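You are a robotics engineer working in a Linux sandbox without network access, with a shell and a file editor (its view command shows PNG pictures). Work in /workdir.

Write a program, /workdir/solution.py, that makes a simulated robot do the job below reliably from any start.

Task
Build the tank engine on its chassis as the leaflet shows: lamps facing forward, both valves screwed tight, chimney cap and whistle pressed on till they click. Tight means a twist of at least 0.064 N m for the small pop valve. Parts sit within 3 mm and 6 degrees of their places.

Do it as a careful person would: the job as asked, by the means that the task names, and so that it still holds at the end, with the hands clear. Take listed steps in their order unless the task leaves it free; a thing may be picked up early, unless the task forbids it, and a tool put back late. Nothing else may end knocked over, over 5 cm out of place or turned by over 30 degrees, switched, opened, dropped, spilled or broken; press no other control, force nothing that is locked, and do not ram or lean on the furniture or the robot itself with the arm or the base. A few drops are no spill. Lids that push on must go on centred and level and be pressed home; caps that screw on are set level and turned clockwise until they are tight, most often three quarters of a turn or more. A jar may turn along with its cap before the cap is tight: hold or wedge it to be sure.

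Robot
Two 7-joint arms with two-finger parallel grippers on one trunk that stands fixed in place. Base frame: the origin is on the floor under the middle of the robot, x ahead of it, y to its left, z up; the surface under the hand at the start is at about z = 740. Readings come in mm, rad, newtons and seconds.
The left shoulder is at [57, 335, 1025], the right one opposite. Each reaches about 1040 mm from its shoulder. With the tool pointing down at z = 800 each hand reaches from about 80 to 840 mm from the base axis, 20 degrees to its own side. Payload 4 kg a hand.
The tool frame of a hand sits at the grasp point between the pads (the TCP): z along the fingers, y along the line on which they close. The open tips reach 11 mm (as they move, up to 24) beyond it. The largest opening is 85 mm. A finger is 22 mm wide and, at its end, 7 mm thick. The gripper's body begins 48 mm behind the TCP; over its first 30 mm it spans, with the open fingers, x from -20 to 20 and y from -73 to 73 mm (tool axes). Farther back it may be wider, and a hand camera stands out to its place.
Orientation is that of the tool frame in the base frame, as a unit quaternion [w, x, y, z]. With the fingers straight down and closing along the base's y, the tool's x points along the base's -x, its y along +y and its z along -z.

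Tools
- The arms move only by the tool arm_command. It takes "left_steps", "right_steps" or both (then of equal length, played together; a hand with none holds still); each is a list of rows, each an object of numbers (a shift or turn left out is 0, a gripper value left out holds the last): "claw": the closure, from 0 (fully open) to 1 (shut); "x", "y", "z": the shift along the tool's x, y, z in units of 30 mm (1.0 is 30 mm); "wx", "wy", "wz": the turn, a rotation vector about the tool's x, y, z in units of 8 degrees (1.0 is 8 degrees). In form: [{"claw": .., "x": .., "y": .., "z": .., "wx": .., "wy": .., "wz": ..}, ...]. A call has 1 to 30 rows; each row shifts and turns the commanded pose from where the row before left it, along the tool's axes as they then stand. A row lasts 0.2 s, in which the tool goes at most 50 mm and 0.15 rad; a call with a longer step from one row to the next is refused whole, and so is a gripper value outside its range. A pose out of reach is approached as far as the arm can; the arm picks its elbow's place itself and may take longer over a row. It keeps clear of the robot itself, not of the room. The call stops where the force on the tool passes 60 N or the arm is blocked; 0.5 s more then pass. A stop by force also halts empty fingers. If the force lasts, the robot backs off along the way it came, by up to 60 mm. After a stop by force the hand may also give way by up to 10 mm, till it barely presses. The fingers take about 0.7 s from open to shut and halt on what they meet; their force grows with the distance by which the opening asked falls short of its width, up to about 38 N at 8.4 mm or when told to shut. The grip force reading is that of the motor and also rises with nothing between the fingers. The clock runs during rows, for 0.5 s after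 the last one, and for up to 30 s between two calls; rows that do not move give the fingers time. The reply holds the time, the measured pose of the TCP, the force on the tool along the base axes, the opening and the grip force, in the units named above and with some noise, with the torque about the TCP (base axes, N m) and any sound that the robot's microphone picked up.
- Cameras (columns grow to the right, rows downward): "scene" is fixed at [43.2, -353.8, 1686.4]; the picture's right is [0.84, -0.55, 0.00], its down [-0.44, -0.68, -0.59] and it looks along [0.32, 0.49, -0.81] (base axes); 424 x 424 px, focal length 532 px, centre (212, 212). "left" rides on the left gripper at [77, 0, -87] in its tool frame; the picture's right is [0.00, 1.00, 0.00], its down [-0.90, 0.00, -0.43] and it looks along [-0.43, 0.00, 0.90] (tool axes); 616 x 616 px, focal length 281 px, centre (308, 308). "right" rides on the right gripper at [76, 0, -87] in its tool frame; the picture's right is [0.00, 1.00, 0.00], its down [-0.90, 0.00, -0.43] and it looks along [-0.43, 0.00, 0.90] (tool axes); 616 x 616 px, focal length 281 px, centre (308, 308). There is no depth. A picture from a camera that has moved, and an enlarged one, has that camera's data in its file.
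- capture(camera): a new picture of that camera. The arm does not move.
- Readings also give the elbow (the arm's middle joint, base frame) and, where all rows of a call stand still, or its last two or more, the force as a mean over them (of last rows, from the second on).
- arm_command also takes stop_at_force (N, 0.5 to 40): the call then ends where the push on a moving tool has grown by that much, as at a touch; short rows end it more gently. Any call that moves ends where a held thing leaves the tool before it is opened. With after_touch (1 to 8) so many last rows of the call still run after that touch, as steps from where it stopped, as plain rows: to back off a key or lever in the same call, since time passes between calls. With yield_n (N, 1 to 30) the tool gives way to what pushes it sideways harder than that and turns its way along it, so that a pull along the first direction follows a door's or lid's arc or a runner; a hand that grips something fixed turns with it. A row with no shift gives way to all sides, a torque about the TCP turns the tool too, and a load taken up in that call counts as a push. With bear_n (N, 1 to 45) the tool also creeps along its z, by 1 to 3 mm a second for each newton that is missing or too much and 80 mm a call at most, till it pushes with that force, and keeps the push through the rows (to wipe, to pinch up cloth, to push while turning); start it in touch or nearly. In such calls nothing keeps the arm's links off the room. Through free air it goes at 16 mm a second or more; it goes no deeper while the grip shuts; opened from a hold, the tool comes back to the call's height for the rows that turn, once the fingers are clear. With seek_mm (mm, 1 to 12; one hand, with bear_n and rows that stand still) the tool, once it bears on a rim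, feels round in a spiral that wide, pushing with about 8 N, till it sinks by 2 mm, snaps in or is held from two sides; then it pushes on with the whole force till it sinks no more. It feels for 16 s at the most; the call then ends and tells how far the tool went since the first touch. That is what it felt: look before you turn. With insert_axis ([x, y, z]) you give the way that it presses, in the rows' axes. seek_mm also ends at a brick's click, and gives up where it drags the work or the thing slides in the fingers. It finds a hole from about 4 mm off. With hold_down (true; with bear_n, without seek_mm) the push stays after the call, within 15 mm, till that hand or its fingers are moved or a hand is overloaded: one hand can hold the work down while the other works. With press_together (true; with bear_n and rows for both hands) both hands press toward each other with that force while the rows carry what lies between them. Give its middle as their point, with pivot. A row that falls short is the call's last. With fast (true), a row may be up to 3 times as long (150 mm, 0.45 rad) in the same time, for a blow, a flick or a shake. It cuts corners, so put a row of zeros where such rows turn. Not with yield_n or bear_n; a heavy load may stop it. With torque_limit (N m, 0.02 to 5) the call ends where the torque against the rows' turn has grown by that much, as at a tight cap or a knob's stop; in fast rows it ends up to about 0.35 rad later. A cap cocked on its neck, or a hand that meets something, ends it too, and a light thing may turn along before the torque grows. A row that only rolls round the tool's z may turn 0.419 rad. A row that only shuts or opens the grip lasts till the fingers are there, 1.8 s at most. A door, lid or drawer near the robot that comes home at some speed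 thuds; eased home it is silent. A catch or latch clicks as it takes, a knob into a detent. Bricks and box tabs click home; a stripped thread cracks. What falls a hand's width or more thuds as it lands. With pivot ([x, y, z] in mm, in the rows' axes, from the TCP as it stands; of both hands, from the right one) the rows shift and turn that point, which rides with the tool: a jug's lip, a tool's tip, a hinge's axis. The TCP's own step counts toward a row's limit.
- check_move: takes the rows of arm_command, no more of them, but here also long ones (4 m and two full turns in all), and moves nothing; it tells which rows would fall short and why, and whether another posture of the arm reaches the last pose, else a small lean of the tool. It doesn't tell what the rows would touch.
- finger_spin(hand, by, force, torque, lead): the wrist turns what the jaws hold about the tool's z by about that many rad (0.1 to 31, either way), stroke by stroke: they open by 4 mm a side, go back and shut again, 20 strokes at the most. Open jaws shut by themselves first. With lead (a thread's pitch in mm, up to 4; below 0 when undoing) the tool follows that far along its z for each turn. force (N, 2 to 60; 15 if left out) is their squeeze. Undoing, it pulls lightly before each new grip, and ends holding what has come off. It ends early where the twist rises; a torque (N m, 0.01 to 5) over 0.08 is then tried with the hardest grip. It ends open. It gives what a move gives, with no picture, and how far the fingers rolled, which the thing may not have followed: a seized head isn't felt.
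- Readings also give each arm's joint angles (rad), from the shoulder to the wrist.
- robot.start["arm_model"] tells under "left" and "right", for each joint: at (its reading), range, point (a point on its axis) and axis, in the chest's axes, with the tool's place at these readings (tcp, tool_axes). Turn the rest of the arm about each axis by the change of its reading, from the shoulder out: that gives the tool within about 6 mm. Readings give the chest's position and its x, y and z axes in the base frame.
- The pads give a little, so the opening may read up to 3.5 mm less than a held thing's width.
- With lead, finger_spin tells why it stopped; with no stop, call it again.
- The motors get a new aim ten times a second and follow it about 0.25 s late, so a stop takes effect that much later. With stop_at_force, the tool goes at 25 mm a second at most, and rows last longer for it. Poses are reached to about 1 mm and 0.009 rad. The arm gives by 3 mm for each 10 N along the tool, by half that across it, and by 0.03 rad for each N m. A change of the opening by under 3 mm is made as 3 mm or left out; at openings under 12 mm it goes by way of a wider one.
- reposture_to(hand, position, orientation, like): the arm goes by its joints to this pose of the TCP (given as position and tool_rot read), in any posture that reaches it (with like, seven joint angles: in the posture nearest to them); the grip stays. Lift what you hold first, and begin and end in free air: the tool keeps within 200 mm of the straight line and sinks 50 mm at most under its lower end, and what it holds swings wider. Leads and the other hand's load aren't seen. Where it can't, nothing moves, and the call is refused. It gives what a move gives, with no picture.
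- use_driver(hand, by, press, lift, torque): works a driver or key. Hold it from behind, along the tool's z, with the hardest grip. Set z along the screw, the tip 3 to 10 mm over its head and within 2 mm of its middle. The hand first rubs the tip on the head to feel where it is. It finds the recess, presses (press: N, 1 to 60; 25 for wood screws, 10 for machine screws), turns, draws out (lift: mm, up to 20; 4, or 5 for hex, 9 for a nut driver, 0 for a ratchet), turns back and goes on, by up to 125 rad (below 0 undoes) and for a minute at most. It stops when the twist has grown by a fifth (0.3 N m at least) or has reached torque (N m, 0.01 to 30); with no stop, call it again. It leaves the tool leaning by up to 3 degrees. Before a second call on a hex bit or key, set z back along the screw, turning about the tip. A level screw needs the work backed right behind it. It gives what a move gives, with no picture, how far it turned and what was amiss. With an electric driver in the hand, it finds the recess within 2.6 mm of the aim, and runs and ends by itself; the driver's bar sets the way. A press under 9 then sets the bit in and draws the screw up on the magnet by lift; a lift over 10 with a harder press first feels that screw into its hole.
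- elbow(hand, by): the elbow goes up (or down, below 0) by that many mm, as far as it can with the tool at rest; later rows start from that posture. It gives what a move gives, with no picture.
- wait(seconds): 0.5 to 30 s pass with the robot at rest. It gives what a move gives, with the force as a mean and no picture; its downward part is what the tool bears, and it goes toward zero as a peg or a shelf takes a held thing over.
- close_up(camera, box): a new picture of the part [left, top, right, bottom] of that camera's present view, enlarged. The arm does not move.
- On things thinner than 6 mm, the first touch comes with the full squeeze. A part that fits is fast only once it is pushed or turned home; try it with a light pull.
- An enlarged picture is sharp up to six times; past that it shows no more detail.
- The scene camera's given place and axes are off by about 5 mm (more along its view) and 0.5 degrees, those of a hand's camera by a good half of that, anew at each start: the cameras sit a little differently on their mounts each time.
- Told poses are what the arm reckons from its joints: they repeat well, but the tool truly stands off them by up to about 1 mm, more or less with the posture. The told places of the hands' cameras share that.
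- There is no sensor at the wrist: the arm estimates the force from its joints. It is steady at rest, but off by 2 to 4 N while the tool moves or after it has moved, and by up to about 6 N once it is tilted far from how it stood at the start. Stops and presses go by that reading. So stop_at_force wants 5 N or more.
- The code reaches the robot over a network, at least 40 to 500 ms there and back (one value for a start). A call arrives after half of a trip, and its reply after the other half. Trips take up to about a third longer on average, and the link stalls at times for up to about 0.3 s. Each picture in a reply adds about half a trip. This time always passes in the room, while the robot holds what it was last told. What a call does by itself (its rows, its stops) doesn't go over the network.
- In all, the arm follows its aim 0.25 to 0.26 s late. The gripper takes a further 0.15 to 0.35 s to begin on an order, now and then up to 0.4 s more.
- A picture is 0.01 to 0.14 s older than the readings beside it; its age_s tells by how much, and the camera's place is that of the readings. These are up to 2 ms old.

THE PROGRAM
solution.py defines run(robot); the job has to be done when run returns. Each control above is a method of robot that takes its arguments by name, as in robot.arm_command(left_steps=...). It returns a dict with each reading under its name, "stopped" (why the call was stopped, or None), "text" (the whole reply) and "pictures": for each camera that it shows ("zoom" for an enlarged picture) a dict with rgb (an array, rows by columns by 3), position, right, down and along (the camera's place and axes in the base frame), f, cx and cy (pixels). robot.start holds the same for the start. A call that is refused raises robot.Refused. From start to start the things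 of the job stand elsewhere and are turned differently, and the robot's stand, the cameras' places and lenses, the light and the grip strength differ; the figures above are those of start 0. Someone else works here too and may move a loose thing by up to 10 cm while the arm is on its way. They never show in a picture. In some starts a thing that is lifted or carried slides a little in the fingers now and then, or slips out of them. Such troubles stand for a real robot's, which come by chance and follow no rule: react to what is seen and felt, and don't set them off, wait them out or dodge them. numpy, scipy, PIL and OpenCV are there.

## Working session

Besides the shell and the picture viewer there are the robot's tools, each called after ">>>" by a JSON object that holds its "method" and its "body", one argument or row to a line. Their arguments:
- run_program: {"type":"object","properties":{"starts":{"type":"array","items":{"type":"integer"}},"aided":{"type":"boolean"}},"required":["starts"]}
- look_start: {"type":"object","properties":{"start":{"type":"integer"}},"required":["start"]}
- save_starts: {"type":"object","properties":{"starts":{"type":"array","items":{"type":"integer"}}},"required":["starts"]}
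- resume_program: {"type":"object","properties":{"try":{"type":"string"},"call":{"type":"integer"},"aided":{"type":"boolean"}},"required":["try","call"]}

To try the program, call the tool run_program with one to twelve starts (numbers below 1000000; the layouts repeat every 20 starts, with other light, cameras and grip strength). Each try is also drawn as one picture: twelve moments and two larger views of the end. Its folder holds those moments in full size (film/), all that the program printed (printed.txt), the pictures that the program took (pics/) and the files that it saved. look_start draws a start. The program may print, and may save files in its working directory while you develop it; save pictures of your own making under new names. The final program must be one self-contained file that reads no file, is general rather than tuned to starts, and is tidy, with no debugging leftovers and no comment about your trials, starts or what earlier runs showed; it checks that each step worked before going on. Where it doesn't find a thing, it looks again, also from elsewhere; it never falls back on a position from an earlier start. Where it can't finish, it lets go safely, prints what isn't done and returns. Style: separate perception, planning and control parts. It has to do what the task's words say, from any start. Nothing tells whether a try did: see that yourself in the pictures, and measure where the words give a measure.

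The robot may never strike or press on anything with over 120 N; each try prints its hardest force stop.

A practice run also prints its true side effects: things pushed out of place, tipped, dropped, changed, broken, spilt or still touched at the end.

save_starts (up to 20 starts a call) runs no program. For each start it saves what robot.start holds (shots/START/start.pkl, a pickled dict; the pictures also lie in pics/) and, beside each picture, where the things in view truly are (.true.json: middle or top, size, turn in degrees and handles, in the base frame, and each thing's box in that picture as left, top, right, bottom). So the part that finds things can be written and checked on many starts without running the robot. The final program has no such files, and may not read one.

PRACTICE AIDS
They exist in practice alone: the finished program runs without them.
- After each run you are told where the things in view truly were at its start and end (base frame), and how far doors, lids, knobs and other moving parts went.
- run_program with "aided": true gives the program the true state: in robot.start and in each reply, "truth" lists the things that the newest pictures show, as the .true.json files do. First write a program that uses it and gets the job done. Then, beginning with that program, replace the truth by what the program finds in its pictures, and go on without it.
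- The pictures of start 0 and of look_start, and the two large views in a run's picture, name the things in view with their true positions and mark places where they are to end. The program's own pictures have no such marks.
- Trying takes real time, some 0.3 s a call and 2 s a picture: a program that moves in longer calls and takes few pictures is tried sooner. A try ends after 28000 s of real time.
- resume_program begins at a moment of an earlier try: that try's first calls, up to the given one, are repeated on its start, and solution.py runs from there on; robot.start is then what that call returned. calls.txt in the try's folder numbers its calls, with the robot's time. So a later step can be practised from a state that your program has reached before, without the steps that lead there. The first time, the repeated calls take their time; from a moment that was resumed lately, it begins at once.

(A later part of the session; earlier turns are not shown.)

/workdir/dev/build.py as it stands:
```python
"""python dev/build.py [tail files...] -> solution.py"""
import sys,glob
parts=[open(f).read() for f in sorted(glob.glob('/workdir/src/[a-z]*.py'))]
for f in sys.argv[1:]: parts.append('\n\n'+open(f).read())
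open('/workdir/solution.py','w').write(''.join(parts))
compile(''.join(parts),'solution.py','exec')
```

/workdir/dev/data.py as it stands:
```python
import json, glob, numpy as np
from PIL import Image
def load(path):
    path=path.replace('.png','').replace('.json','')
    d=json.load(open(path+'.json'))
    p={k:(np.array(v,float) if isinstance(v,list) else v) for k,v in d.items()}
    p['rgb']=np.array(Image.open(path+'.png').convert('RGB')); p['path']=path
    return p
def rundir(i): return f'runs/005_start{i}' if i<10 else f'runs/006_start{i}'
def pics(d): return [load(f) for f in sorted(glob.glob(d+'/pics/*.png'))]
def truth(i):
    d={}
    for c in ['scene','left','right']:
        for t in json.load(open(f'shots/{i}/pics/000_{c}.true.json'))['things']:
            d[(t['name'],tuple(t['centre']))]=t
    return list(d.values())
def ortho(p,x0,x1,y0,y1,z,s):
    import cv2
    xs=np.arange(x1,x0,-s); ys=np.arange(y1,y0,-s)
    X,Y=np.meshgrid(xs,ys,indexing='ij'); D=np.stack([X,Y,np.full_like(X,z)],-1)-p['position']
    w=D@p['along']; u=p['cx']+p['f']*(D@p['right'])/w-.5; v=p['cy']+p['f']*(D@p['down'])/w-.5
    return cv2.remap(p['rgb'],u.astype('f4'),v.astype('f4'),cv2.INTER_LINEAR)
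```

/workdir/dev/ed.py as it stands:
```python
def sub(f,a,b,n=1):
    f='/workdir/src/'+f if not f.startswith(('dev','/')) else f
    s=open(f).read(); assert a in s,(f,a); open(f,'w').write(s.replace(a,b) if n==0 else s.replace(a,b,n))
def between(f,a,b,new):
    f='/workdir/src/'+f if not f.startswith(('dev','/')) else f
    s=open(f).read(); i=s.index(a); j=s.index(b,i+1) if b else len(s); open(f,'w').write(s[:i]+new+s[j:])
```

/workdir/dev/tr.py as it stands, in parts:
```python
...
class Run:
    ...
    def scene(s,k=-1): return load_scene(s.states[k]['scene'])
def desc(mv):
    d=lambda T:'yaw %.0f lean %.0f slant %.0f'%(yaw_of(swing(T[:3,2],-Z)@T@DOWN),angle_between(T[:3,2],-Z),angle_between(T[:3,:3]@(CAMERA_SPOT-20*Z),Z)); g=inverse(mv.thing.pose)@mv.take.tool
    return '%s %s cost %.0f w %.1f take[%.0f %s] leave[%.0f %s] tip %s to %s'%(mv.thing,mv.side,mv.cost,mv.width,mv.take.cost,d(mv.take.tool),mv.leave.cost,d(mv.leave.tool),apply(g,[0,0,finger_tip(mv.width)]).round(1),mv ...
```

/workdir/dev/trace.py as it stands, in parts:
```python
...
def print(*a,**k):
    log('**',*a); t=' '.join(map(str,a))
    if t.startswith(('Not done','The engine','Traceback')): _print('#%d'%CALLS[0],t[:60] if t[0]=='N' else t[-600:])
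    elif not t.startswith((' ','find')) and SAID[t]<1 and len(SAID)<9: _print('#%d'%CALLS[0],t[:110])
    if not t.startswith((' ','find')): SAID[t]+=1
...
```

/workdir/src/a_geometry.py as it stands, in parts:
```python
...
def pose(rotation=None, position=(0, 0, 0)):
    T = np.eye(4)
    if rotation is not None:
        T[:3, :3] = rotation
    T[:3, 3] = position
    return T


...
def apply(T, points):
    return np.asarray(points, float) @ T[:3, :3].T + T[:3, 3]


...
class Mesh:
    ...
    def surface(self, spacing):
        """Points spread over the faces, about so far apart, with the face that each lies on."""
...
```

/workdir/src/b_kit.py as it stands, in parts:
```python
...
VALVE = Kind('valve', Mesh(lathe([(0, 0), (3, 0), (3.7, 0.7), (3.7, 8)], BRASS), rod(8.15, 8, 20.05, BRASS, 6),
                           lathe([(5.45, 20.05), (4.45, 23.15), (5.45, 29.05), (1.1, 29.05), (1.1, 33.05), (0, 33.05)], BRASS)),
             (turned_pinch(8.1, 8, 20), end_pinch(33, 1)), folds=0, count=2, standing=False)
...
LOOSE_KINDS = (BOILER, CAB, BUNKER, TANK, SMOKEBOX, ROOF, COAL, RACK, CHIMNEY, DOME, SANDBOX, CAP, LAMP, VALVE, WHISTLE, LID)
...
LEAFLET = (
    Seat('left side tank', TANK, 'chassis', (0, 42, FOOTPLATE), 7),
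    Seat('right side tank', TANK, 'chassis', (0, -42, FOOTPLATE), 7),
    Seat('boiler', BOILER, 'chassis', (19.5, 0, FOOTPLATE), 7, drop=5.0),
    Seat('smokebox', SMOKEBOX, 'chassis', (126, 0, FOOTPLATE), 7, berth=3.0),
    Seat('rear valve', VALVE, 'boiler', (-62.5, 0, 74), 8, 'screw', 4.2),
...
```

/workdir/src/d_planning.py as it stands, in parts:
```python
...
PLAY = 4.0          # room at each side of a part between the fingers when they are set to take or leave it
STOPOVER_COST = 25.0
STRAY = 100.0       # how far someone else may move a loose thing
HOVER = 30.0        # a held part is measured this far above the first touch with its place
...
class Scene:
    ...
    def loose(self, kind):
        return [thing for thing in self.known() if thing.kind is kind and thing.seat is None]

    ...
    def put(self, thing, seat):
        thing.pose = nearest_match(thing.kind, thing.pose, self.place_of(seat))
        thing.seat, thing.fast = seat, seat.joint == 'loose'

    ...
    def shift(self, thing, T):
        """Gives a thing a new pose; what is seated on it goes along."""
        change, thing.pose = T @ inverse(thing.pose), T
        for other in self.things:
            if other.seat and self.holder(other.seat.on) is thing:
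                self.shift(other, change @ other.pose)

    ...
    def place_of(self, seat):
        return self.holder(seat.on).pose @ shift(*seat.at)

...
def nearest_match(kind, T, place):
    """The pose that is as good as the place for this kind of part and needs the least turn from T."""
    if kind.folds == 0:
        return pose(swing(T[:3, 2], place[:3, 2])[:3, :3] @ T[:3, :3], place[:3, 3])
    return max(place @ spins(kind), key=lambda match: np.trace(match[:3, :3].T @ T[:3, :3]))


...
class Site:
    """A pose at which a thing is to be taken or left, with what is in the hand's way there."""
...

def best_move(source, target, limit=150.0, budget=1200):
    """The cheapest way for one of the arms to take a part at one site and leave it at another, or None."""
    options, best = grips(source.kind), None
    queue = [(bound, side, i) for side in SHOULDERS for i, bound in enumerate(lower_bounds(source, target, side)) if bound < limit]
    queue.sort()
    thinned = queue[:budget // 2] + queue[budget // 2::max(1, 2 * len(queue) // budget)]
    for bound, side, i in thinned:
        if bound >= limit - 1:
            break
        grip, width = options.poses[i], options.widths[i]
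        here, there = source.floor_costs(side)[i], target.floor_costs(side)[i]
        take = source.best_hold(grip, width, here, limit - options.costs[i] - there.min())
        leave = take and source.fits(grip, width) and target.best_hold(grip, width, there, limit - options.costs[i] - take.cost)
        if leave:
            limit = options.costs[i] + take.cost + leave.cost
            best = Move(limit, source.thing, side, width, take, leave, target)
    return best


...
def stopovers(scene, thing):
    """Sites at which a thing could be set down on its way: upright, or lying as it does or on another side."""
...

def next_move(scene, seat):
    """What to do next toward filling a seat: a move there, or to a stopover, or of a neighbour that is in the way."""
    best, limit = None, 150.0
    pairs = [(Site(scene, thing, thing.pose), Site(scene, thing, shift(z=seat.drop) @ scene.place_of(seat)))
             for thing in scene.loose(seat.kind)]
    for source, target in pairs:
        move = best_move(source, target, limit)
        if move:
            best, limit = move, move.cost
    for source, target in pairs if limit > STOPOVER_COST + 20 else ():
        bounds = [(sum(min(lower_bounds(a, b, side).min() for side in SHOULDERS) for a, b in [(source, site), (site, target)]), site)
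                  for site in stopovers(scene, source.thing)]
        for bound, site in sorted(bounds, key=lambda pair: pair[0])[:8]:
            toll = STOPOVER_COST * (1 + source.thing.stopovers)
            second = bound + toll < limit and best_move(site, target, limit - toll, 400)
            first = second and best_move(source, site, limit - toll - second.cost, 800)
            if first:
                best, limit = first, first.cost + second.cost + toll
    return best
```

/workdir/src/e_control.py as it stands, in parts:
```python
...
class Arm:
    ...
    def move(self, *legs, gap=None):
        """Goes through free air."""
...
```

```bash
cd /workdir; cat dev/lib.py | head -40; cat > /tmp/t6.py <<'E'
exec(open('/workdir/dev/tr.py').read())
import time
r=Run('025_start0'); s=r.scene(-1)
seat=LEAFLET[5]
for th in s.loose(VALVE):
    print(th.pose.round(2))
    src=Site(s,th,th.pose); tgt=Site(s,th,shift(z=seat.drop)@s.place_of(seat))
    t=time.time(); mv=best_move(src,tgt,1000,3000); print('direct',mv and desc(mv),time.time()-t)
    for site in list(stopovers(s,th))[:8]:
        t=time.time(); a=best_move(src,site,1000,3000); b=best_move(site,tgt,1000,400)
        print(a and desc(a)); print('    ',b and desc(b),time.time()-t)
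E
python /tmp/t6.py; grep plan runs/025_start*/trace.txt | awk '{print $3,$4,$5,$6,$7}' | sort | awk '{printf "%s; ", $0}' | cut -c1-3000
```

```text
import sys,pickle,os,glob,time; sys.path.insert(0,'/workdir/dev')
from data import *; from mont import mont
for _f in sorted(glob.glob('/workdir/src/[a-z]*.py')): exec(compile(open(_f).read(),_f,'exec'))
Kind.__repr__=lambda k:k.name; Thing.__repr__=lambda t:'%s%s'%(t.kind.name,t.middle.round())
np.set_printoptions(precision=2,suppress=True,linewidth=170)
def draw(view,bodies,crop=None,size=None,gain=1,others=None,rot=True):
    im=view.rgb.copy(); P=[]
    for i,(m,T) in enumerate(bodies):
        e=expected_edges(view,m,T,[b for j,b in enumerate(bodies) if j!=i] if others is None else others,count=400); P.append(e.pixels)
    P=np.concatenate(P+[np.zeros((0,2))]); size=size or im.shape[0]
    if crop and len(P): c=(P.min(0)+P.max(0))/2; h=(P.max(0)-P.min(0)).max()*.5*crop
    else: c=view.size/2; h=view.size[0]/2
    s=size/(2*h); M=np.array([[s,0,size/2-s*(c[0]-.5)-.5],[0,s,size/2-s*(c[1]-.5)-.5]])
    im=cv2.warpAffine(im,M,(size,size),flags=cv2.INTER_CUBIC if s>=1 else cv2.INTER_AREA)
    if gain!=1: im=(255*(im/255.)**(1/gain)).astype('u1')
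    for q in (P-c)*s+size/2:
        if 0<=q[0]<size and 0<=q[1]<size: im[int(q[1]),int(q[0])]=(255,0,255)
    return im[::-1,::-1].copy() if rot else im
CAM=pose(np.array([[0,1,0],[-.903,0,-.43],[-.43,0,.903]]).T,(76.5,0,-87))
def hviews(d,last=None,gap=85.):
    out=[]; cams={}
    for p in pics(d)[:last]:
        t=p['path'].split('_')[-1]
        if t!='zoom': cams[t]=p['position']
        hand=min(cams,key=lambda c:np.linalg.norm(cams[c]-p['position']))
        if hand=='scene': continue
        v=View(p); v.blockers=[(finger_mesh(gap),v.told@inverse(CAM))]; v.hand=hand; v.zoom=t=='zoom'; v.path=p['path']; out.append(v)
    return out
def up(x,y,yaw,z=749): return shift(x,y,z)@turn(Z,yaw)
[[  0.    -0.98   0.22 485.4 ]
 [  0.     0.22   0.98   9.13]
 [ -1.    -0.     0.   756.01]
 [  0.     0.     0.     1.  ]]
direct None 3.2279436588287354
valve[489.  25. 756.] left cost 68 w 33.0 take[26 yaw 168 lean 0 slant 36] leave[1 yaw 90 lean 0 slant 36] tip [ 3.5  9.  16.5] to [518. 166. 756.]
     valve[489.  25. 756.] right cost 104 w 16.2 take[10 yaw 180 lean 0 slant 36] leave[59 yaw -152 lean 90 slant 54] tip [  3.3  -9.2 162.7] to [383. 239. 917.] 1.0090930461883545
valve[489.  25. 756.] left cost 67 w 33.0 take[26 yaw 168 lean 0 slant 36] leave[0 yaw 135 lean 0 slant 36] tip [ 3.5  9.  16.5] to [518. 166. 756.]
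     valve[489.  25. 756.] left cost 87 w 16.2 take[11 yaw -135 lean 30 slant 66] leave[45 yaw 88 lean 60 slant 24] tip [ -1.1   4.6 156.2] to [383. 239. 917.] 0.9521989822387695
valve[489.  25. 756.] left cost 68 w 33.0 take[26 yaw 168 lean 0 slant 36] leave[1 yaw 180 lean 0 slant 36] tip [ 3.5  9.  16.5] to [518. 166. 756.]
     valve[489.  25. 756.] left cost 107 w 16.2 take[11 yaw 90 lean 30 slant 6] leave[66 yaw 58 lean 60 slant 96] tip [  0.3   1.5 157.7] to [383. 239. 917.] 1.0085546970367432
valve[489.  25. 756.] left cost 69 w 33.0 take[26 yaw 168 lean 0 slant 36] leave[2 yaw -135 lean 0 slant 36] tip [ 3.5  9.  16.5] to [518. 166. 756.]
     None 0.8597226142883301
valve[489.  25. 756.] left cost 69 w 33.0 take[27 yaw -12 lean 0 slant 36] leave[1 yaw 90 lean 0 slant 36] tip [ 3.5  9.  16.5] to [518. 166. 756.]
     None 0.7311792373657227
valve[489.  25. 756.] left cost 68 w 33.0 take[27 yaw -12 lean 0 slant 36] leave[0 yaw 135 lean 0 slant 36] tip [ 3.5  9.  16.5] to [518. 166. 756.]
     valve[489.  25. 756.] right cost 109 w 16.2 take[14 yaw 45 lean 0 slant 36] leave[59 yaw -152 lean 90 slant 54] tip [  3.2   8.2 150.5] to [383. 239. 917.] 0.7081506252288818
valve[489.  25. 756.] left cost 69 w 33.0 take[27 yaw -12 lean 0 slant 36] leave[1 yaw 180 lean 0 slant 36] tip [ 3.5  9.  16.5] to [518. 166. 756.]
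     valve[489.  25. 756.] left cost 73 w 16.2 take[24 yaw -90 lean 45 slant 9] leave[28 yaw 58 lean 45 slant 81] tip [ -1.7   3.1 165. ] to [383. 239. 917.] 0.6569375991821289
valve[489.  25. 756.] left cost 69 w 33.0 take[26 yaw 168 lean 0 slant 36] leave[2 yaw 45 lean 0 slant 36] tip [ 3.5  9.  16.5] to [518. 166. 756.]
     valve[489.  25. 756.] right cost 69 w 16.2 take[13 yaw 135 lean 15 slant 51] leave[29 yaw -167 lean 75 slant 39] tip [  3.1  -0.  158.9] to [383. 239. 917.] 0.8262481689453125
boiler left cost 17 w; boiler left cost 5 w; boiler left cost 5 w; boiler left cost 5 w; bunker left cost 3 w; bunker left cost 4 w; bunker left cost 4 w; cab left cost 16 w; cab left cost 16 w; cab left cost 18 w; chimney cap left cost 2; chimney cap left cost 4; chimney cap right cost 2; chimney left cost 1 w; chimney right cost 1 w; chimney right cost 2 w; coal left cost 2 w; coal left cost 3 w; coal left cost 6 w; dome cover left cost 0; dome cover left cost 0; dome cover right cost 0; filler lid left cost 12; filler lid left cost 20; filler lid left cost 22; filler lid left cost 27; filler lid left cost 34; filler lid left cost 42; lamp left cost 30 w; lamp left cost 8 w; lamp left cost 9 w; lamp right cost 10 w; lamp right cost 14 w; lamp right cost 34 w; roof left cost 22 w; roof left cost 7 w; roof right cost 22 w; sandbox left cost 10 w; sandbox left cost 12 w; sandbox left cost 17 w; sandbox left cost 42 w; sandbox right cost 11 w; sandbox right cost 12 w; side tank left cost 10; side tank left cost 12; side tank left cost 19; side tank left cost 4; side tank left cost 4; side tank left cost 4; side tank left cost 5; side tank left cost 59; side tank left cost 9; side tank right cost 43; smokebox left cost 2 w; smokebox left cost 23 w; smokebox right cost 1 w; smokebox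 right cost 4 w; valve left cost 33 w; valve left cost 40 w; valve left cost 50 w; valve left cost 97 w; valve right cost 23 w; valve right cost 25 w; valve right cost 39 w; valve right cost 45 w; valve right cost 49 w; valve right cost 53 w; valve right cost 64 w; valve right cost 65 w; whistle left cost 57 w; whistle right cost 18 w; whistle right cost 51 w; whistle right cost 61 w; 
```

```bash
cd /workdir; cat > /tmp/e1.py <<'E'
exec(open('/workdir/dev/ed.py').read())
sub('src/d_planning.py','''        thing.pose = nearest_match(thing.kind, thing.pose, self.place_of(seat))
        thing.seat,''','''        """Notes a part on its seat. One that is the same from both ends counts as facing forward, for what goes on it."""
        place = self.place_of(seat)
        thing.pose = place if thing.kind.folds else nearest_match(thing.kind, thing.pose, place)
        thing.seat,''')
sub('src/d_planning.py','''def next_move(scene, seat):
    """What to do next toward filling a seat: a move there, or to a stopover, or of a neighbour that is in the way."""
    best, limit = None, 150.0
''','''def move_toward(scene, seat, limit):
    """The cheapest move of a part to a seat or to a stopover on its way there, or None."""
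    best = None
''')
s=open('src/d_planning.py').read()
s+='''

def distance(first, second):
    skins = [apply(thing.pose, thing.kind.mesh.surface(6.0)[0]) for thing in (first, second)]
    return cKDTree(skins[0]).query(skins[1])[0].min()


def clearing_move(scene, things):
    """A move that takes a close neighbour of one of these things out of the way, or None."""
    neighbours = [other for kind in LOOSE_KINDS if kind.pinches for other in scene.loose(kind) if other.stopovers < 2]
    pairs = [(distance(thing, other), other) for thing in things for other in neighbours if other is not thing]
    for gap, other in sorted(pairs, key=lambda pair: pair[0])[:3]:
        source = Site(scene, other, other.pose)
        moves = [best_move(source, site, EASY, 300) for site in itertools.islice(stopovers(scene, other), 6 if gap < 45 else 0)]
        if any(moves):
            return min(filter(None, moves), key=lambda move: move.cost)
    return None


def next_move(scene, seat):
    """What to do next toward filling a seat. Awkward grips come after clearing the way."""
    return move_toward(scene, seat, EASY) or clearing_move(scene, scene.loose(seat.kind)) or move_toward(scene, seat, AWKWARD)
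'''
open('src/d_planning.py','w').write(s)
sub('src/d_planning.py','STOPOVER_COST = 25.0\n','STOPOVER_COST, EASY, AWKWARD = 25.0, 150.0, 260.0       # costs of moves\n')
sub('src/d_planning.py','def best_move(source, target, limit=150.0, budget=1200):','def best_move(source, target, limit, budget=1200):')
E
python /tmp/e1.py; head -30 src/a_geometry.py; grep -n "distance" src/*.py | grep -v "def distance" | head -20
```

```text
"""Builds the tank engine on its chassis, in the order of the leaflet.

Lengths are in mm and angles in degrees unless noted. A pose is a 4 x 4 matrix.
The file has five parts: geometry, the kit, perception, planning, and control with the job itself.
"""
import contextlib
import itertools
import math
from collections import Counter, namedtuple
from dataclasses import dataclass
from functools import cached_property, lru_cache

import cv2
import numpy as np
from scipy.spatial import ConvexHull
from scipy.spatial.transform import Rotation

# ======================================================================================
# Geometry
# ======================================================================================

X, Y, Z = np.eye(3)


def unit(v):
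    v = np.asarray(v, float)
    return v / np.maximum(np.linalg.norm(v, axis=-1, keepdims=True), 1e-12)


def pose(rotation=None, position=(0, 0, 0)):
src/b_kit.py:11:# Two opposite faces that the fingers can hold: the axis between them, their distance, and the
src/d_planning.py:79:def viewpoint(spot, heading, slant, distance):
src/d_planning.py:81:    return tool_pose(spot, heading, slant) @ shift(*(-CAMERA_SPOT - Z * distance))
src/d_planning.py:138:                distance = np.linalg.norm(spots - centre, axis=1)
src/d_planning.py:139:                points.append(spots[(distance < high) & ((distance >= low) | (mesh.radius >= 230))])
src/d_planning.py:464:    room = cv2.distanceTransform((heights.cells < BOARD_TOP + 1).astype(np.uint8), cv2.DIST_L2, 5) * heights.CELL
src/f_job.py:25:    def view(self, spot, half, distance=300.0, slant=0.0, headings=range(0, 360, 30)):
src/f_job.py:27:        tools = np.array([viewpoint(spot, heading, slant, distance) for heading in headings])
src/f_job.py:32:    def circle(self, spot, half, distance):
src/f_job.py:36:                self.view(spot, half, distance, -22, 43 * self.rounds + 120 * k + np.array([0, -20, 20, -40, 40]))]
src/f_job.py:151:        One picture tells little about distance. So the thing keeps its expected height, unless it is seen to have slid or swung.Traceback (most recent call last):
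  File "/tmp/e1.py", line 2, in <module>
    sub('src/d_planning.py','''        thing.pose = nearest_match(thing.kind, thing.pose, self.place_of(seat))
    ~~~^^^^^^^^^^^^^^^^^^^^^^^^^^^^^^^^^^^^^^^^^^^^^^^^^^^^^^^^^^^^^^^^^^^^^^^^^^^^^^^^^^^^^^^^^^^^^^^^^^^^^^^
            thing.seat,''','''        """Notes a part on its seat. One that is the same from both ends counts as facing forward, for what goes on it."""
            ^^^^^^^^^^^^^^^^^^^^^^^^^^^^^^^^^^^^^^^^^^^^^^^^^^^^^^^^^^^^^^^^^^^^^^^^^^^^^^^^^^^^^^^^^^^^^^^^^^^^^^^^^^^^^^^^^^^^^^^^^^^^^^^^^^^^^^^^^^^^
            place = self.place_of(seat)
            ^^^^^^^^^^^^^^^^^^^^^^^^^^^
            thing.pose = place if thing.kind.folds else nearest_match(thing.kind, thing.pose, place)
            ^^^^^^^^^^^^^^^^^^^^^^^^^^^^^^^^^^^^^^^^^^^^^^^^^^^^^^^^^^^^^^^^^^^^^^^^^^^^^^^^^^^^^^^^
            thing.seat,''')
            ^^^^^^^^^^^^^^^
  File "<string>", line 3, in sub
FileNotFoundError: [Errno 2] No such file or directory: '/workdir/src/src/d_planning.py'
```

```bash
cd /workdir; cat dev/ed.py; sed -i "s#sub('src/#sub('#" /tmp/e1.py; python - <<'E'
s=open('/tmp/e1.py').read()
s=s.replace('def distance(first, second)','def gap_between(first, second)').replace('(distance(thing, other), other)','(gap_between(thing, other), other)')
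s=s.replace('''    """What to do next toward filling a seat. Awkward grips come after clearing the way."""
    return move_toward(scene, seat, EASY) or clearing_move(scene, scene.loose(seat.kind)) or move_toward(scene, seat, AWKWARD)''','''    """What to do next toward filling a seat, or None."""
    return move_toward(scene, seat, EASY) or move_toward(scene, seat, AWKWARD) or clearing_move(scene, scene.loose(seat.kind))''')
s+="\nsub('a_geometry.py','import ConvexHull','import ConvexHull, cKDTree')\n"
open('/tmp/e1.py','w').write(s)
E
python /tmp/e1.py; cat > /tmp/t6.py <<'E'
exec(open('/workdir/dev/tr.py').read())
r=Run('025_start0'); s=r.scene(-1)
t=time.time(); mv=next_move(s,LEAFLET[5]); print(desc(mv),time.time()-t)
t=time.time(); mv=clearing_move(s,s.loose(VALVE)); print(mv and desc(mv),time.time()-t)
E
python /tmp/t6.py; python dev/build.py dev/trace.py; python -c "import ast;ast.parse(open('solution.py').read())"
```

```text
def sub(f,a,b,n=1):
    f='/workdir/src/'+f if not f.startswith(('dev','/')) else f
    s=open(f).read(); assert a in s,(f,a); open(f,'w').write(s.replace(a,b) if n==0 else s.replace(a,b,n))
def between(f,a,b,new):
    f='/workdir/src/'+f if not f.startswith(('dev','/')) else f
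    s=open(f).read(); i=s.index(a); j=s.index(b,i+1) if b else len(s); open(f,'w').write(s[:i]+new+s[j:])
valve[489.  25. 756.] left cost 68 w 33.0 take[26 yaw 168 lean 0 slant 36] leave[1 yaw 135 lean 0 slant 36] tip [ 3.5  9.  16.5] to [ 278. -122.  756.] 14.449589252471924
sandbox[428.  -3. 761.] right cost 0 w 24.0 take[0 yaw -101 lean 0 slant 36] leave[0 yaw -90 lean 0 slant 36] tip [ 0. -0.  4.] to [362. -94. 760.] 1.3700361251831055
```

>>> {"method": "run_program", "body": {
  "starts": [6,7,8,9,10,11,12,13]
}}

```text
start 6: the program ran to its end; ended at 1465 s after 729 calls; force stops 0; side effects: none; picture: runs/026_start6/film.png
truly, at the start (base frame, mm): engine chassis middle [415.0, 150.0, 789.0], turned -90.0 degrees; side tank middle [368.0, 450.0, 772.0], turned -90.0 degrees; filler lid middle [314.0, 480.0, 755.0], turned -90.0 degrees; small sandbox middle [324.0, -17.0, 759.0], turned 40.0 degrees; engine headlamp middle [335.0, -66.0, 758.0], turned 56.0 degrees; side tank middle [428.0, 450.0, 772.0], turned -90.0 degrees; filler lid middle [326.0, 383.0, 755.0], turned 38.0 degrees; small sandbox middle [463.0, -148.0, 759.0], turned 81.0 degrees; engine headlamp middle [522.0, -14.0, 758.0], turned -72.0 degrees; smokebox middle [520.0, -104.0, 792.0], turned -90.0 degrees; engine boiler middle [562.0, 169.0, 795.0], turned 66.0 degrees; chimney middle [462.0, -94.0, 767.0], turned 0.0 degrees; brass dome cover middle [377.0, -123.0, 763.0], turned 76.0 degrees; coal bunker middle [570.0, 475.0, 774.0], turned 0.0 degrees; coal load middle [496.0, 433.0, 758.0], turned 161.0 degrees; engine cab middle [571.0, 328.0, 793.0], turned 0.0 degrees
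truly, at the end (base frame, mm): engine chassis middle [415.0, 150.0, 789.0], turned -90.0 degrees; side tank middle [373.0, 150.0, 845.0], turned -90.0 degrees; filler lid middle [456.0, 106.0, 868.0], turned -112.0 degrees; small sandbox middle [371.0, 34.0, 832.0], turned 89.0 degrees; engine headlamp middle [374.0, -12.0, 831.0], turned -90.0 degrees; side tank middle [457.0, 150.0, 845.0], turned -90.0 degrees; filler lid middle [374.0, 107.0, 868.0], turned -121.0 degrees; small sandbox middle [459.0, 34.0, 832.0], turned 90.0 degrees; engine headlamp middle [457.0, -12.0, 831.0], turned -90.0 degrees; smokebox middle [415.0, 24.0, 865.0], turned -90.0 degrees; engine boiler middle [415.0, 131.0, 868.0], turned -90.0 degrees; chimney middle [416.0, 24.0, 916.0], turned 7.0 degrees; brass dome cover middle [415.0, 106.0, 910.0], turned 107.0 degrees; coal bunker middle [415.0, 295.0, 847.0], turned -90.0 degrees; coal load middle [415.0, 294.0, 874.0], turned 90.0 degrees; engine cab middle [416.0, 243.0, 866.0], turned 90.0 degrees
#721 The engine is built.

start 7: the program ran to its end; ended at 1713 s after 813 calls; force stops 0; side effects: none; picture: runs/026_start7/film.png
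truly, at the start (base frame, mm): engine chassis middle [415.0, 200.0, 789.0], turned -90.0 degrees; side tank middle [368.0, 500.0, 772.0], turned -90.0 degrees; small sandbox middle [322.0, 44.0, 759.0], turned -5.0 degrees; engine headlamp middle [459.0, -53.0, 758.0], turned -164.0 degrees; side tank middle [428.0, 500.0, 772.0], turned -90.0 degrees; filler lid middle [328.0, 483.0, 755.0], turned 160.0 degrees; small sandbox middle [519.0, 20.0, 759.0], turned 14.0 degrees; engine headlamp middle [357.0, -73.0, 758.0], turned 73.0 degrees; smokebox middle [547.0, -44.0, 792.0], turned 27.0 degrees; engine boiler middle [555.0, 206.0, 795.0], turned -90.0 degrees; chimney middle [323.0, 183.0, 767.0], turned -120.0 degrees; brass dome cover middle [425.0, -105.0, 763.0], turned -90.0 degrees; coal bunker middle [570.0, 525.0, 774.0], turned 0.0 degrees; coal load middle [493.0, 470.0, 758.0], turned 165.0 degrees; engine cab middle [571.0, 378.0, 793.0], turned 0.0 degrees; cab roof middle [618.0, -184.0, 763.0], turned -126.0 degrees
truly, at the end (base frame, mm): engine chassis middle [415.0, 200.0, 789.0], turned -90.0 degrees; side tank middle [374.0, 201.0, 845.0], turned -90.0 degrees; filler lid middle [457.0, 156.0, 868.0], turned -130.0 degrees; small sandbox middle [371.0, 84.0, 832.0], turned 90.0 degrees; engine headlamp middle [457.0, 38.0, 831.0], turned -90.0 degrees; side tank middle [457.0, 200.0, 845.0], turned -90.0 degrees; filler lid middle [374.0, 157.0, 868.0], turned 138.0 degrees; small sandbox middle [460.0, 85.0, 832.0], turned 90.0 degrees; engine headlamp middle [373.0, 38.0, 831.0], turned -90.0 degrees; smokebox middle [416.0, 74.0, 865.0], turned -90.0 degrees; engine boiler middle [415.0, 181.0, 868.0], turned -90.0 degrees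; chimney middle [416.0, 74.0, 916.0], turned 155.0 degrees; brass dome cover middle [415.0, 155.0, 910.0], turned -94.0 degrees; coal bunker middle [415.0, 345.0, 847.0], turned -90.0 degrees; coal load middle [416.0, 345.0, 874.0], turned 90.0 degrees; engine cab middle [415.0, 293.0, 866.0], turned 90.0 degrees
#454 bunker: the bunker slipped out of the fingers
#813 The engine is built.

start 8: the program ran to its end; ended at 1451 s after 731 calls; force stops 0; side effects: none; picture: runs/026_start8/film.png
truly, at the start (base frame, mm): engine chassis middle [465.0, 150.0, 789.0], turned -90.0 degrees; side tank middle [416.0, 429.0, 772.0], turned 79.0 degrees; filler lid middle [364.0, 480.0, 755.0], turned -90.0 degrees; small sandbox middle [409.0, -159.0, 759.0], turned -4.0 degrees; engine headlamp middle [465.0, -105.0, 758.0], turned -138.0 degrees; side tank middle [478.0, 450.0, 772.0], turned -90.0 degrees; filler lid middle [364.0, 425.0, 755.0], turned -90.0 degrees; small sandbox middle [556.0, 61.0, 759.0], turned -87.0 degrees; engine headlamp middle [402.0, -68.0, 758.0], turned 103.0 degrees; smokebox middle [555.0, -122.0, 792.0], turned -8.0 degrees; engine boiler middle [605.0, 156.0, 795.0], turned -90.0 degrees; chimney middle [419.0, -119.0, 767.0], turned -154.0 degrees; brass dome cover middle [475.0, -155.0, 763.0], turned -90.0 degrees; coal bunker middle [620.0, 475.0, 774.0], turned 0.0 degrees; coal load middle [542.0, 462.0, 758.0], turned 0.0 degrees; engine cab middle [621.0, 328.0, 793.0], turned 0.0 degrees
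truly, at the end (base frame, mm): engine chassis middle [465.0, 150.0, 789.0], turned -90.0 degrees; side tank middle [423.0, 149.0, 845.0], turned -90.0 degrees; filler lid middle [506.0, 105.0, 868.0], turned -106.0 degrees; small sandbox middle [509.0, 34.0, 832.0], turned -90.0 degrees; engine headlamp middle [507.0, -12.0, 831.0], turned -90.0 degrees; side tank middle [507.0, 150.0, 845.0], turned -90.0 degrees; filler lid middle [423.0, 105.0, 868.0], turned -98.0 degrees; small sandbox middle [421.0, 34.0, 832.0], turned 90.0 degrees; engine headlamp middle [423.0, -12.0, 831.0], turned -90.0 degrees; smokebox middle [465.0, 25.0, 865.0], turned -90.0 degrees; engine boiler middle [465.0, 130.0, 868.0], turned -90.0 degrees; chimney middle [465.0, 24.0, 916.0], turned -134.0 degrees; brass dome cover middle [465.0, 105.0, 910.0], turned -73.0 degrees; coal bunker middle [466.0, 295.0, 847.0], turned -90.0 degrees; coal load middle [466.0, 295.0, 874.0], turned -90.0 degrees; engine cab middle [466.0, 242.0, 866.0], turned 90.0 degrees
#731 The engine is built.

start 9: the program ran to its end; ended at 1402 s after 737 calls; force stops 0; side effects: none; picture: runs/026_start9/film.png
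truly, at the start (base frame, mm): engine chassis middle [515.0, 250.0, 789.0], turned -90.0 degrees; side tank middle [468.0, 550.0, 772.0], turned -90.0 degrees; filler lid middle [485.0, 458.0, 755.0], turned -90.0 degrees; small sandbox middle [467.0, 29.0, 759.0], turned -11.0 degrees; engine headlamp middle [622.0, 53.0, 758.0], turned -13.0 degrees; side tank middle [528.0, 550.0, 772.0], turned -90.0 degrees; filler lid middle [414.0, 525.0, 755.0], turned -90.0 degrees; small sandbox middle [428.0, 185.0, 759.0], turned -87.0 degrees; engine headlamp middle [517.0, -9.0, 758.0], turned 91.0 degrees; smokebox middle [605.0, 0.0, 792.0], turned 114.0 degrees; engine boiler middle [655.0, 256.0, 795.0], turned -90.0 degrees; chimney middle [468.0, -45.0, 767.0], turned -34.0 degrees; brass dome cover middle [525.0, -55.0, 763.0], turned -90.0 degrees; coal bunker middle [670.0, 575.0, 774.0], turned 0.0 degrees; coal load middle [590.0, 547.0, 758.0], turned -12.0 degrees; engine cab middle [690.0, 433.0, 793.0], turned 114.0 degrees
truly, at the end (base frame, mm): engine chassis middle [515.0, 250.0, 789.0], turned -90.0 degrees; side tank middle [473.0, 250.0, 845.0], turned -90.0 degrees; filler lid middle [557.0, 206.0, 868.0], turned -175.0 degrees; small sandbox middle [559.0, 134.0, 832.0], turned 89.0 degrees; engine headlamp middle [473.0, 88.0, 831.0], turned -90.0 degrees; side tank middle [558.0, 250.0, 845.0], turned -90.0 degrees; filler lid middle [473.0, 206.0, 868.0], turned -112.0 degrees; small sandbox middle [471.0, 134.0, 832.0], turned -90.0 degrees; engine headlamp middle [557.0, 88.0, 831.0], turned -90.0 degrees; smokebox middle [516.0, 125.0, 865.0], turned -90.0 degrees; engine boiler middle [515.0, 230.0, 868.0], turned -90.0 degrees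; chimney middle [516.0, 125.0, 916.0], turned -7.0 degrees; brass dome cover middle [516.0, 205.0, 910.0], turned -53.0 degrees; coal bunker middle [516.0, 395.0, 847.0], turned -90.0 degrees; coal load middle [516.0, 395.0, 874.0], turned -90.0 degrees; engine cab middle [515.0, 343.0, 866.0], turned 90.0 degrees
#84 left side tank: the side tank is not where it was
#737 The engine is built.

start 10: the program did not end by itself; ended at 111 s after 78 calls; force stops 0; side effects: none; picture: runs/026_start10/film.png
truly, at the start (base frame, mm): engine chassis middle [365.0, 100.0, 789.0], turned -90.0 degrees; side tank middle [318.0, 400.0, 772.0], turned -90.0 degrees; filler lid middle [370.0, 308.0, 755.0], turned 94.0 degrees; small sandbox middle [477.0, -17.0, 759.0], turned -113.0 degrees; engine headlamp middle [264.0, -128.0, 758.0], turned -90.0 degrees; side tank middle [378.0, 400.0, 772.0], turned -90.0 degrees; filler lid middle [322.0, 311.0, 755.0], turned 93.0 degrees; small sandbox middle [314.0, -185.0, 759.0], turned -148.0 degrees; engine headlamp middle [478.0, -127.0, 758.0], turned -146.0 degrees; smokebox middle [484.0, -186.0, 792.0], turned -16.0 degrees; engine boiler middle [505.0, 106.0, 795.0], turned -90.0 degrees; chimney middle [538.0, -176.0, 767.0], turned 7.0 degrees; brass dome cover middle [375.0, -205.0, 763.0], turned -90.0 degrees; coal bunker middle [520.0, 425.0, 774.0], turned 0.0 degrees; coal load middle [442.0, 412.0, 758.0], turned 0.0 degrees; engine cab middle [534.0, 294.0, 793.0], turned -112.0 degrees
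truly, at the end (base frame, mm): engine chassis middle [365.0, 100.0, 789.0], turned -90.0 degrees; side tank middle [318.0, 400.0, 772.0], turned -90.0 degrees; filler lid middle [370.0, 308.0, 755.0], turned 94.0 degrees; small sandbox middle [477.0, -17.0, 759.0], turned -113.0 degrees; engine headlamp middle [264.0, -128.0, 758.0], turned -90.0 degrees; side tank middle [378.0, 400.0, 772.0], turned -90.0 degrees; filler lid middle [322.0, 311.0, 755.0], turned 93.0 degrees; small sandbox middle [314.0, -185.0, 759.0], turned -148.0 degrees; engine headlamp middle [478.0, -127.0, 758.0], turned -146.0 degrees; smokebox middle [484.0, -186.0, 792.0], turned -16.0 degrees; engine boiler middle [505.0, 106.0, 795.0], turned -90.0 degrees; chimney middle [538.0, -176.0, 767.0], turned 7.0 degrees; brass dome cover middle [375.0, -205.0, 763.0], turned -90.0 degrees; coal bunker middle [520.0, 425.0, 774.0], turned 0.0 degrees; coal load middle [442.0, 412.0, 758.0], turned 0.0 degrees; engine cab middle [534.0, 294.0, 793.0], turned -112.0 degrees

start 11: the program ran to its end; ended at 1620 s after 711 calls; force stops 0; side effects: none; picture: runs/026_start11/film.png
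truly, at the start (base frame, mm): engine chassis middle [465.0, 150.0, 789.0], turned -90.0 degrees; side tank middle [418.0, 450.0, 772.0], turned -90.0 degrees; filler lid middle [373.0, 466.0, 755.0], turned -43.0 degrees; small sandbox middle [598.0, -83.0, 759.0], turned 140.0 degrees; engine headlamp middle [557.0, 98.0, 758.0], turned 0.0 degrees; side tank middle [491.0, 485.0, 772.0], turned -85.0 degrees; filler lid middle [364.0, 425.0, 755.0], turned -90.0 degrees; small sandbox middle [628.0, -130.0, 759.0], turned 168.0 degrees; engine headlamp middle [377.0, -48.0, 758.0], turned -13.0 degrees; smokebox middle [478.0, -155.0, 792.0], turned 143.0 degrees; engine boiler middle [605.0, 156.0, 795.0], turned -90.0 degrees; chimney middle [374.0, -9.0, 767.0], turned -42.0 degrees; brass dome cover middle [370.0, 95.0, 763.0], turned 75.0 degrees; coal bunker middle [620.0, 475.0, 774.0], turned 0.0 degrees; coal load middle [542.0, 462.0, 758.0], turned 0.0 degrees; engine cab middle [621.0, 328.0, 793.0], turned 0.0 degrees
truly, at the end (base frame, mm): engine chassis middle [465.0, 150.0, 789.0], turned -90.0 degrees; side tank middle [423.0, 150.0, 845.0], turned -90.0 degrees; filler lid middle [508.0, 106.0, 868.0], turned -69.0 degrees; small sandbox middle [421.0, 35.0, 832.0], turned 90.0 degrees; engine headlamp middle [507.0, -12.0, 831.0], turned -90.0 degrees; side tank middle [508.0, 151.0, 845.0], turned -90.0 degrees; filler lid middle [423.0, 106.0, 868.0], turned -93.0 degrees; small sandbox middle [509.0, 34.0, 832.0], turned -89.0 degrees; engine headlamp middle [424.0, -12.0, 831.0], turned -87.0 degrees; smokebox middle [465.0, 25.0, 865.0], turned -90.0 degrees; engine boiler middle [465.0, 130.0, 868.0], turned -90.0 degrees;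 chimney middle [466.0, 24.0, 916.0], turned 37.0 degrees; brass dome cover middle [466.0, 105.0, 910.0], turned -179.0 degrees; coal bunker middle [466.0, 295.0, 847.0], turned -90.0 degrees; coal load middle [466.0, 294.0, 874.0], turned -90.0 degrees; engine cab middle [466.0, 243.0, 866.0], turned 90.0 degrees
#711 The engine is built.

start 12: the program ran to its end; ended at 1607 s after 773 calls; force stops 0; side effects: none; picture: runs/026_start12/film.png
truly, at the start (base frame, mm): engine chassis middle [515.0, 200.0, 789.0], turned -90.0 degrees; side tank middle [468.0, 500.0, 772.0], turned -90.0 degrees; filler lid middle [600.0, 420.0, 755.0], turned -26.0 degrees; small sandbox middle [413.0, 7.0, 759.0], turned -144.0 degrees; engine headlamp middle [488.0, -46.0, 758.0], turned 73.0 degrees; side tank middle [528.0, 500.0, 772.0], turned -90.0 degrees; filler lid middle [416.0, 416.0, 755.0], turned 29.0 degrees; small sandbox middle [565.0, -56.0, 759.0], turned -6.0 degrees; engine headlamp middle [596.0, -107.0, 758.0], turned -25.0 degrees; smokebox middle [688.0, -59.0, 792.0], turned -113.0 degrees; engine boiler middle [659.0, 197.0, 795.0], turned -70.0 degrees; chimney middle [609.0, -33.0, 767.0], turned 125.0 degrees; brass dome cover middle [509.0, -97.0, 763.0], turned -129.0 degrees; coal bunker middle [670.0, 525.0, 774.0], turned 0.0 degrees; coal load middle [600.0, 500.0, 758.0], turned -13.0 degrees; engine cab middle [685.0, 374.0, 793.0], turned -107.0 degrees
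truly, at the end (base frame, mm): engine chassis middle [515.0, 200.0, 789.0], turned -90.0 degrees; side tank middle [557.0, 201.0, 845.0], turned -90.0 degrees; filler lid middle [473.0, 156.0, 868.0], turned 37.0 degrees; small sandbox middle [560.0, 84.0, 832.0], turned 90.0 degrees; engine headlamp middle [474.0, 39.0, 831.0], turned -90.0 degrees; side tank middle [473.0, 200.0, 845.0], turned -90.0 degrees; filler lid middle [557.0, 157.0, 868.0], turned 26.0 degrees; small sandbox middle [472.0, 84.0, 832.0], turned -90.0 degrees; engine headlamp middle [557.0, 39.0, 831.0], turned -89.0 degrees; smokebox middle [516.0, 75.0, 865.0], turned -90.0 degrees; engine boiler middle [515.0, 180.0, 868.0], turned -90.0 degrees; chimney middle [516.0, 75.0, 916.0], turned 137.0 degrees; brass dome cover middle [515.0, 155.0, 910.0], turned -113.0 degrees; coal bunker middle [515.0, 345.0, 847.0], turned -90.0 degrees; coal load middle [516.0, 345.0, 874.0], turned -89.0 degrees; engine cab middle [515.0, 293.0, 866.0], turned -90.0 degrees
#773 The engine is built.

start 13: the program ran to its end; ended at 1479 s after 742 calls; force stops 0; side effects: none; picture: runs/026_start13/film.png
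truly, at the start (base frame, mm): engine chassis middle [465.0, 150.0, 789.0], turned -90.0 degrees; side tank middle [418.0, 450.0, 772.0], turned -90.0 degrees; filler lid middle [364.0, 480.0, 755.0], turned -90.0 degrees; small sandbox middle [528.0, -160.0, 759.0], turned 82.0 degrees; engine headlamp middle [450.0, -127.0, 758.0], turned -12.0 degrees; side tank middle [478.0, 450.0, 772.0], turned -90.0 degrees; filler lid middle [364.0, 425.0, 755.0], turned -90.0 degrees; small sandbox middle [575.0, -19.0, 759.0], turned -33.0 degrees; engine headlamp middle [377.0, -40.0, 758.0], turned 147.0 degrees; smokebox middle [392.0, -105.0, 792.0], turned -68.0 degrees; engine boiler middle [605.0, 156.0, 795.0], turned -90.0 degrees; chimney middle [488.0, -118.0, 767.0], turned -2.0 degrees; brass dome cover middle [364.0, -172.0, 763.0], turned 32.0 degrees; coal bunker middle [620.0, 475.0, 774.0], turned 0.0 degrees; coal load middle [542.0, 462.0, 758.0], turned 0.0 degrees; engine cab middle [621.0, 328.0, 793.0], turned 0.0 degrees
truly, at the end (base frame, mm): engine chassis middle [465.0, 150.0, 789.0], turned -90.0 degrees; side tank middle [423.0, 151.0, 845.0], turned -90.0 degrees; filler lid middle [507.0, 106.0, 868.0], turned -116.0 degrees; small sandbox middle [509.0, 35.0, 832.0], turned 90.0 degrees; engine headlamp middle [423.0, -11.0, 831.0], turned -90.0 degrees; side tank middle [507.0, 151.0, 845.0], turned -90.0 degrees; filler lid middle [424.0, 107.0, 868.0], turned -89.0 degrees; small sandbox middle [421.0, 34.0, 832.0], turned 90.0 degrees; engine headlamp middle [507.0, -12.0, 831.0], turned -90.0 degrees; smokebox middle [466.0, 25.0, 865.0], turned -90.0 degrees; engine boiler middle [465.0, 131.0, 868.0], turned -90.0 degrees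; chimney middle [466.0, 25.0, 916.0], turned -1.0 degrees; brass dome cover middle [465.0, 106.0, 910.0], turned 129.0 degrees; coal bunker middle [465.0, 295.0, 847.0], turned -90.0 degrees; coal load middle [466.0, 295.0, 874.0], turned -90.0 degrees; engine cab middle [465.0, 243.0, 866.0], turned 90.0 degrees
#440 chimney cap: the chimney cap is not where it was
#742 The engine is built.
```

```bash
cd /workdir; ls -la runs/026_start10 | head -20; cat runs/026_start10/printed.txt | tail; tail -20 runs/026_start10/trace.txt | cut -c1-250; tail -3 runs/026_start10/calls.txt; free -g; nproc; for s in 6 7 8 9 11 12 13; do tail -1 runs/026_start$s/trace.txt; done
```

```text
total 1328
drwxr-xr-x  4 agent agent    4096 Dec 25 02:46 .
drwxr-xr-x 59 agent agent    4096 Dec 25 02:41 ..
-rw-r--r--  1 agent agent    1611 Jan  1  1970 calls.txt
drwxr-xr-x  2 agent agent    4096 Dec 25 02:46 film
-rw-r--r--  1 agent agent 1196540 Jan  1  1970 film.png
drwxr-xr-x  2 agent agent    4096 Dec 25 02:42 pics
-rw-r--r--  1 agent agent       0 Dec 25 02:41 printed.txt
-rw-r--r--  1 agent agent  128344 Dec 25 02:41 solution.py
-rw-r--r--  1 agent agent    5061 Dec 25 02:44 trace.txt
  read bunker [520.5 425.7 748.7] yaw 180 tilt 0 s0.63 g0.92 m1.08 
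  read roof [281.9 -307.7 745.7] yaw 54 tilt 9 s0.64 g0.84 m1.06 
  read smokebox [484.1 -186.5 748.7] yaw -16 tilt 0 s0.74 g0.80 m1.14 
  read side tank [378.2 399.6 750.0] yaw -90 tilt 1 s0.53 g0.88 m0.97 
  read side tank [318.3 399.5 750.0] yaw -89 tilt 1 s0.53 g0.89 m0.97 
  read coal [442.7 412.3 749.9] yaw -180 tilt 0 s0.45 g0.88 m0.89 
  read rack [511.3 -52.6 748.1] yaw 90 tilt 0 s0.63 g0.68 m0.97 
  read dome cover [375.2 -205.4 748.8] yaw -136 tilt 0 s0.64 g0.95 m1.12 
  read chimney [538.4 -176.8 748.7] yaw -172 tilt 0 s0.62 g0.88 m1.06 
  read sandbox [314.5 -185.1 748.9] yaw -149 tilt 0 s0.66 g0.79 m1.06 
  read sandbox [478.2 -17.1 748.9] yaw 68 tilt 0 s0.55 g0.79 m0.94 
  read chimney cap [248.8 -0.1 748.4] yaw 125 tilt 0 s0.43 g0.27 m0.57 
  read chimney cap [247.3 0.8 749.0] yaw 91 tilt 11 s0.39 g0.28 m0.53 
  read lamp [478.5 -127.3 748.6] yaw -144 tilt 0 s0.61 g0.63 m0.93 
  read lamp [264.4 -127.7 748.5] yaw -89 tilt 0 s0.51 g0.61 m0.81 
  read valve [284.5 -69.7 755.3] yaw -101 tilt 90 s0.52 g0.85 m0.94 
  read valve [294.8 -43.8 755.6] yaw 153 tilt 90 s0.48 g0.86 m0.91 
  read whistle [232.1 -112.8 745.2] yaw 172 tilt 90 s0.47 g0.72 m0.83 
  read filler lid [323.5 311.3 749.9] yaw -21 tilt 0 s0.50 g0.93 m0.97 
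  read filler lid [371.1 308.1 749.7] yaw 63 tilt 0 s0.47 g0.93 m0.94 
76 106.2 s check_move
77 110.3 s arm_command
78 110.5 s close_up
               total        used        free      shared  buff/cache   available
Mem:               3           0           3           0           0           3
Swap:              0           0           0
2
cpu 194
cpu 215
cpu 182
cpu 169
cpu 173
cpu 185
cpu 196
```

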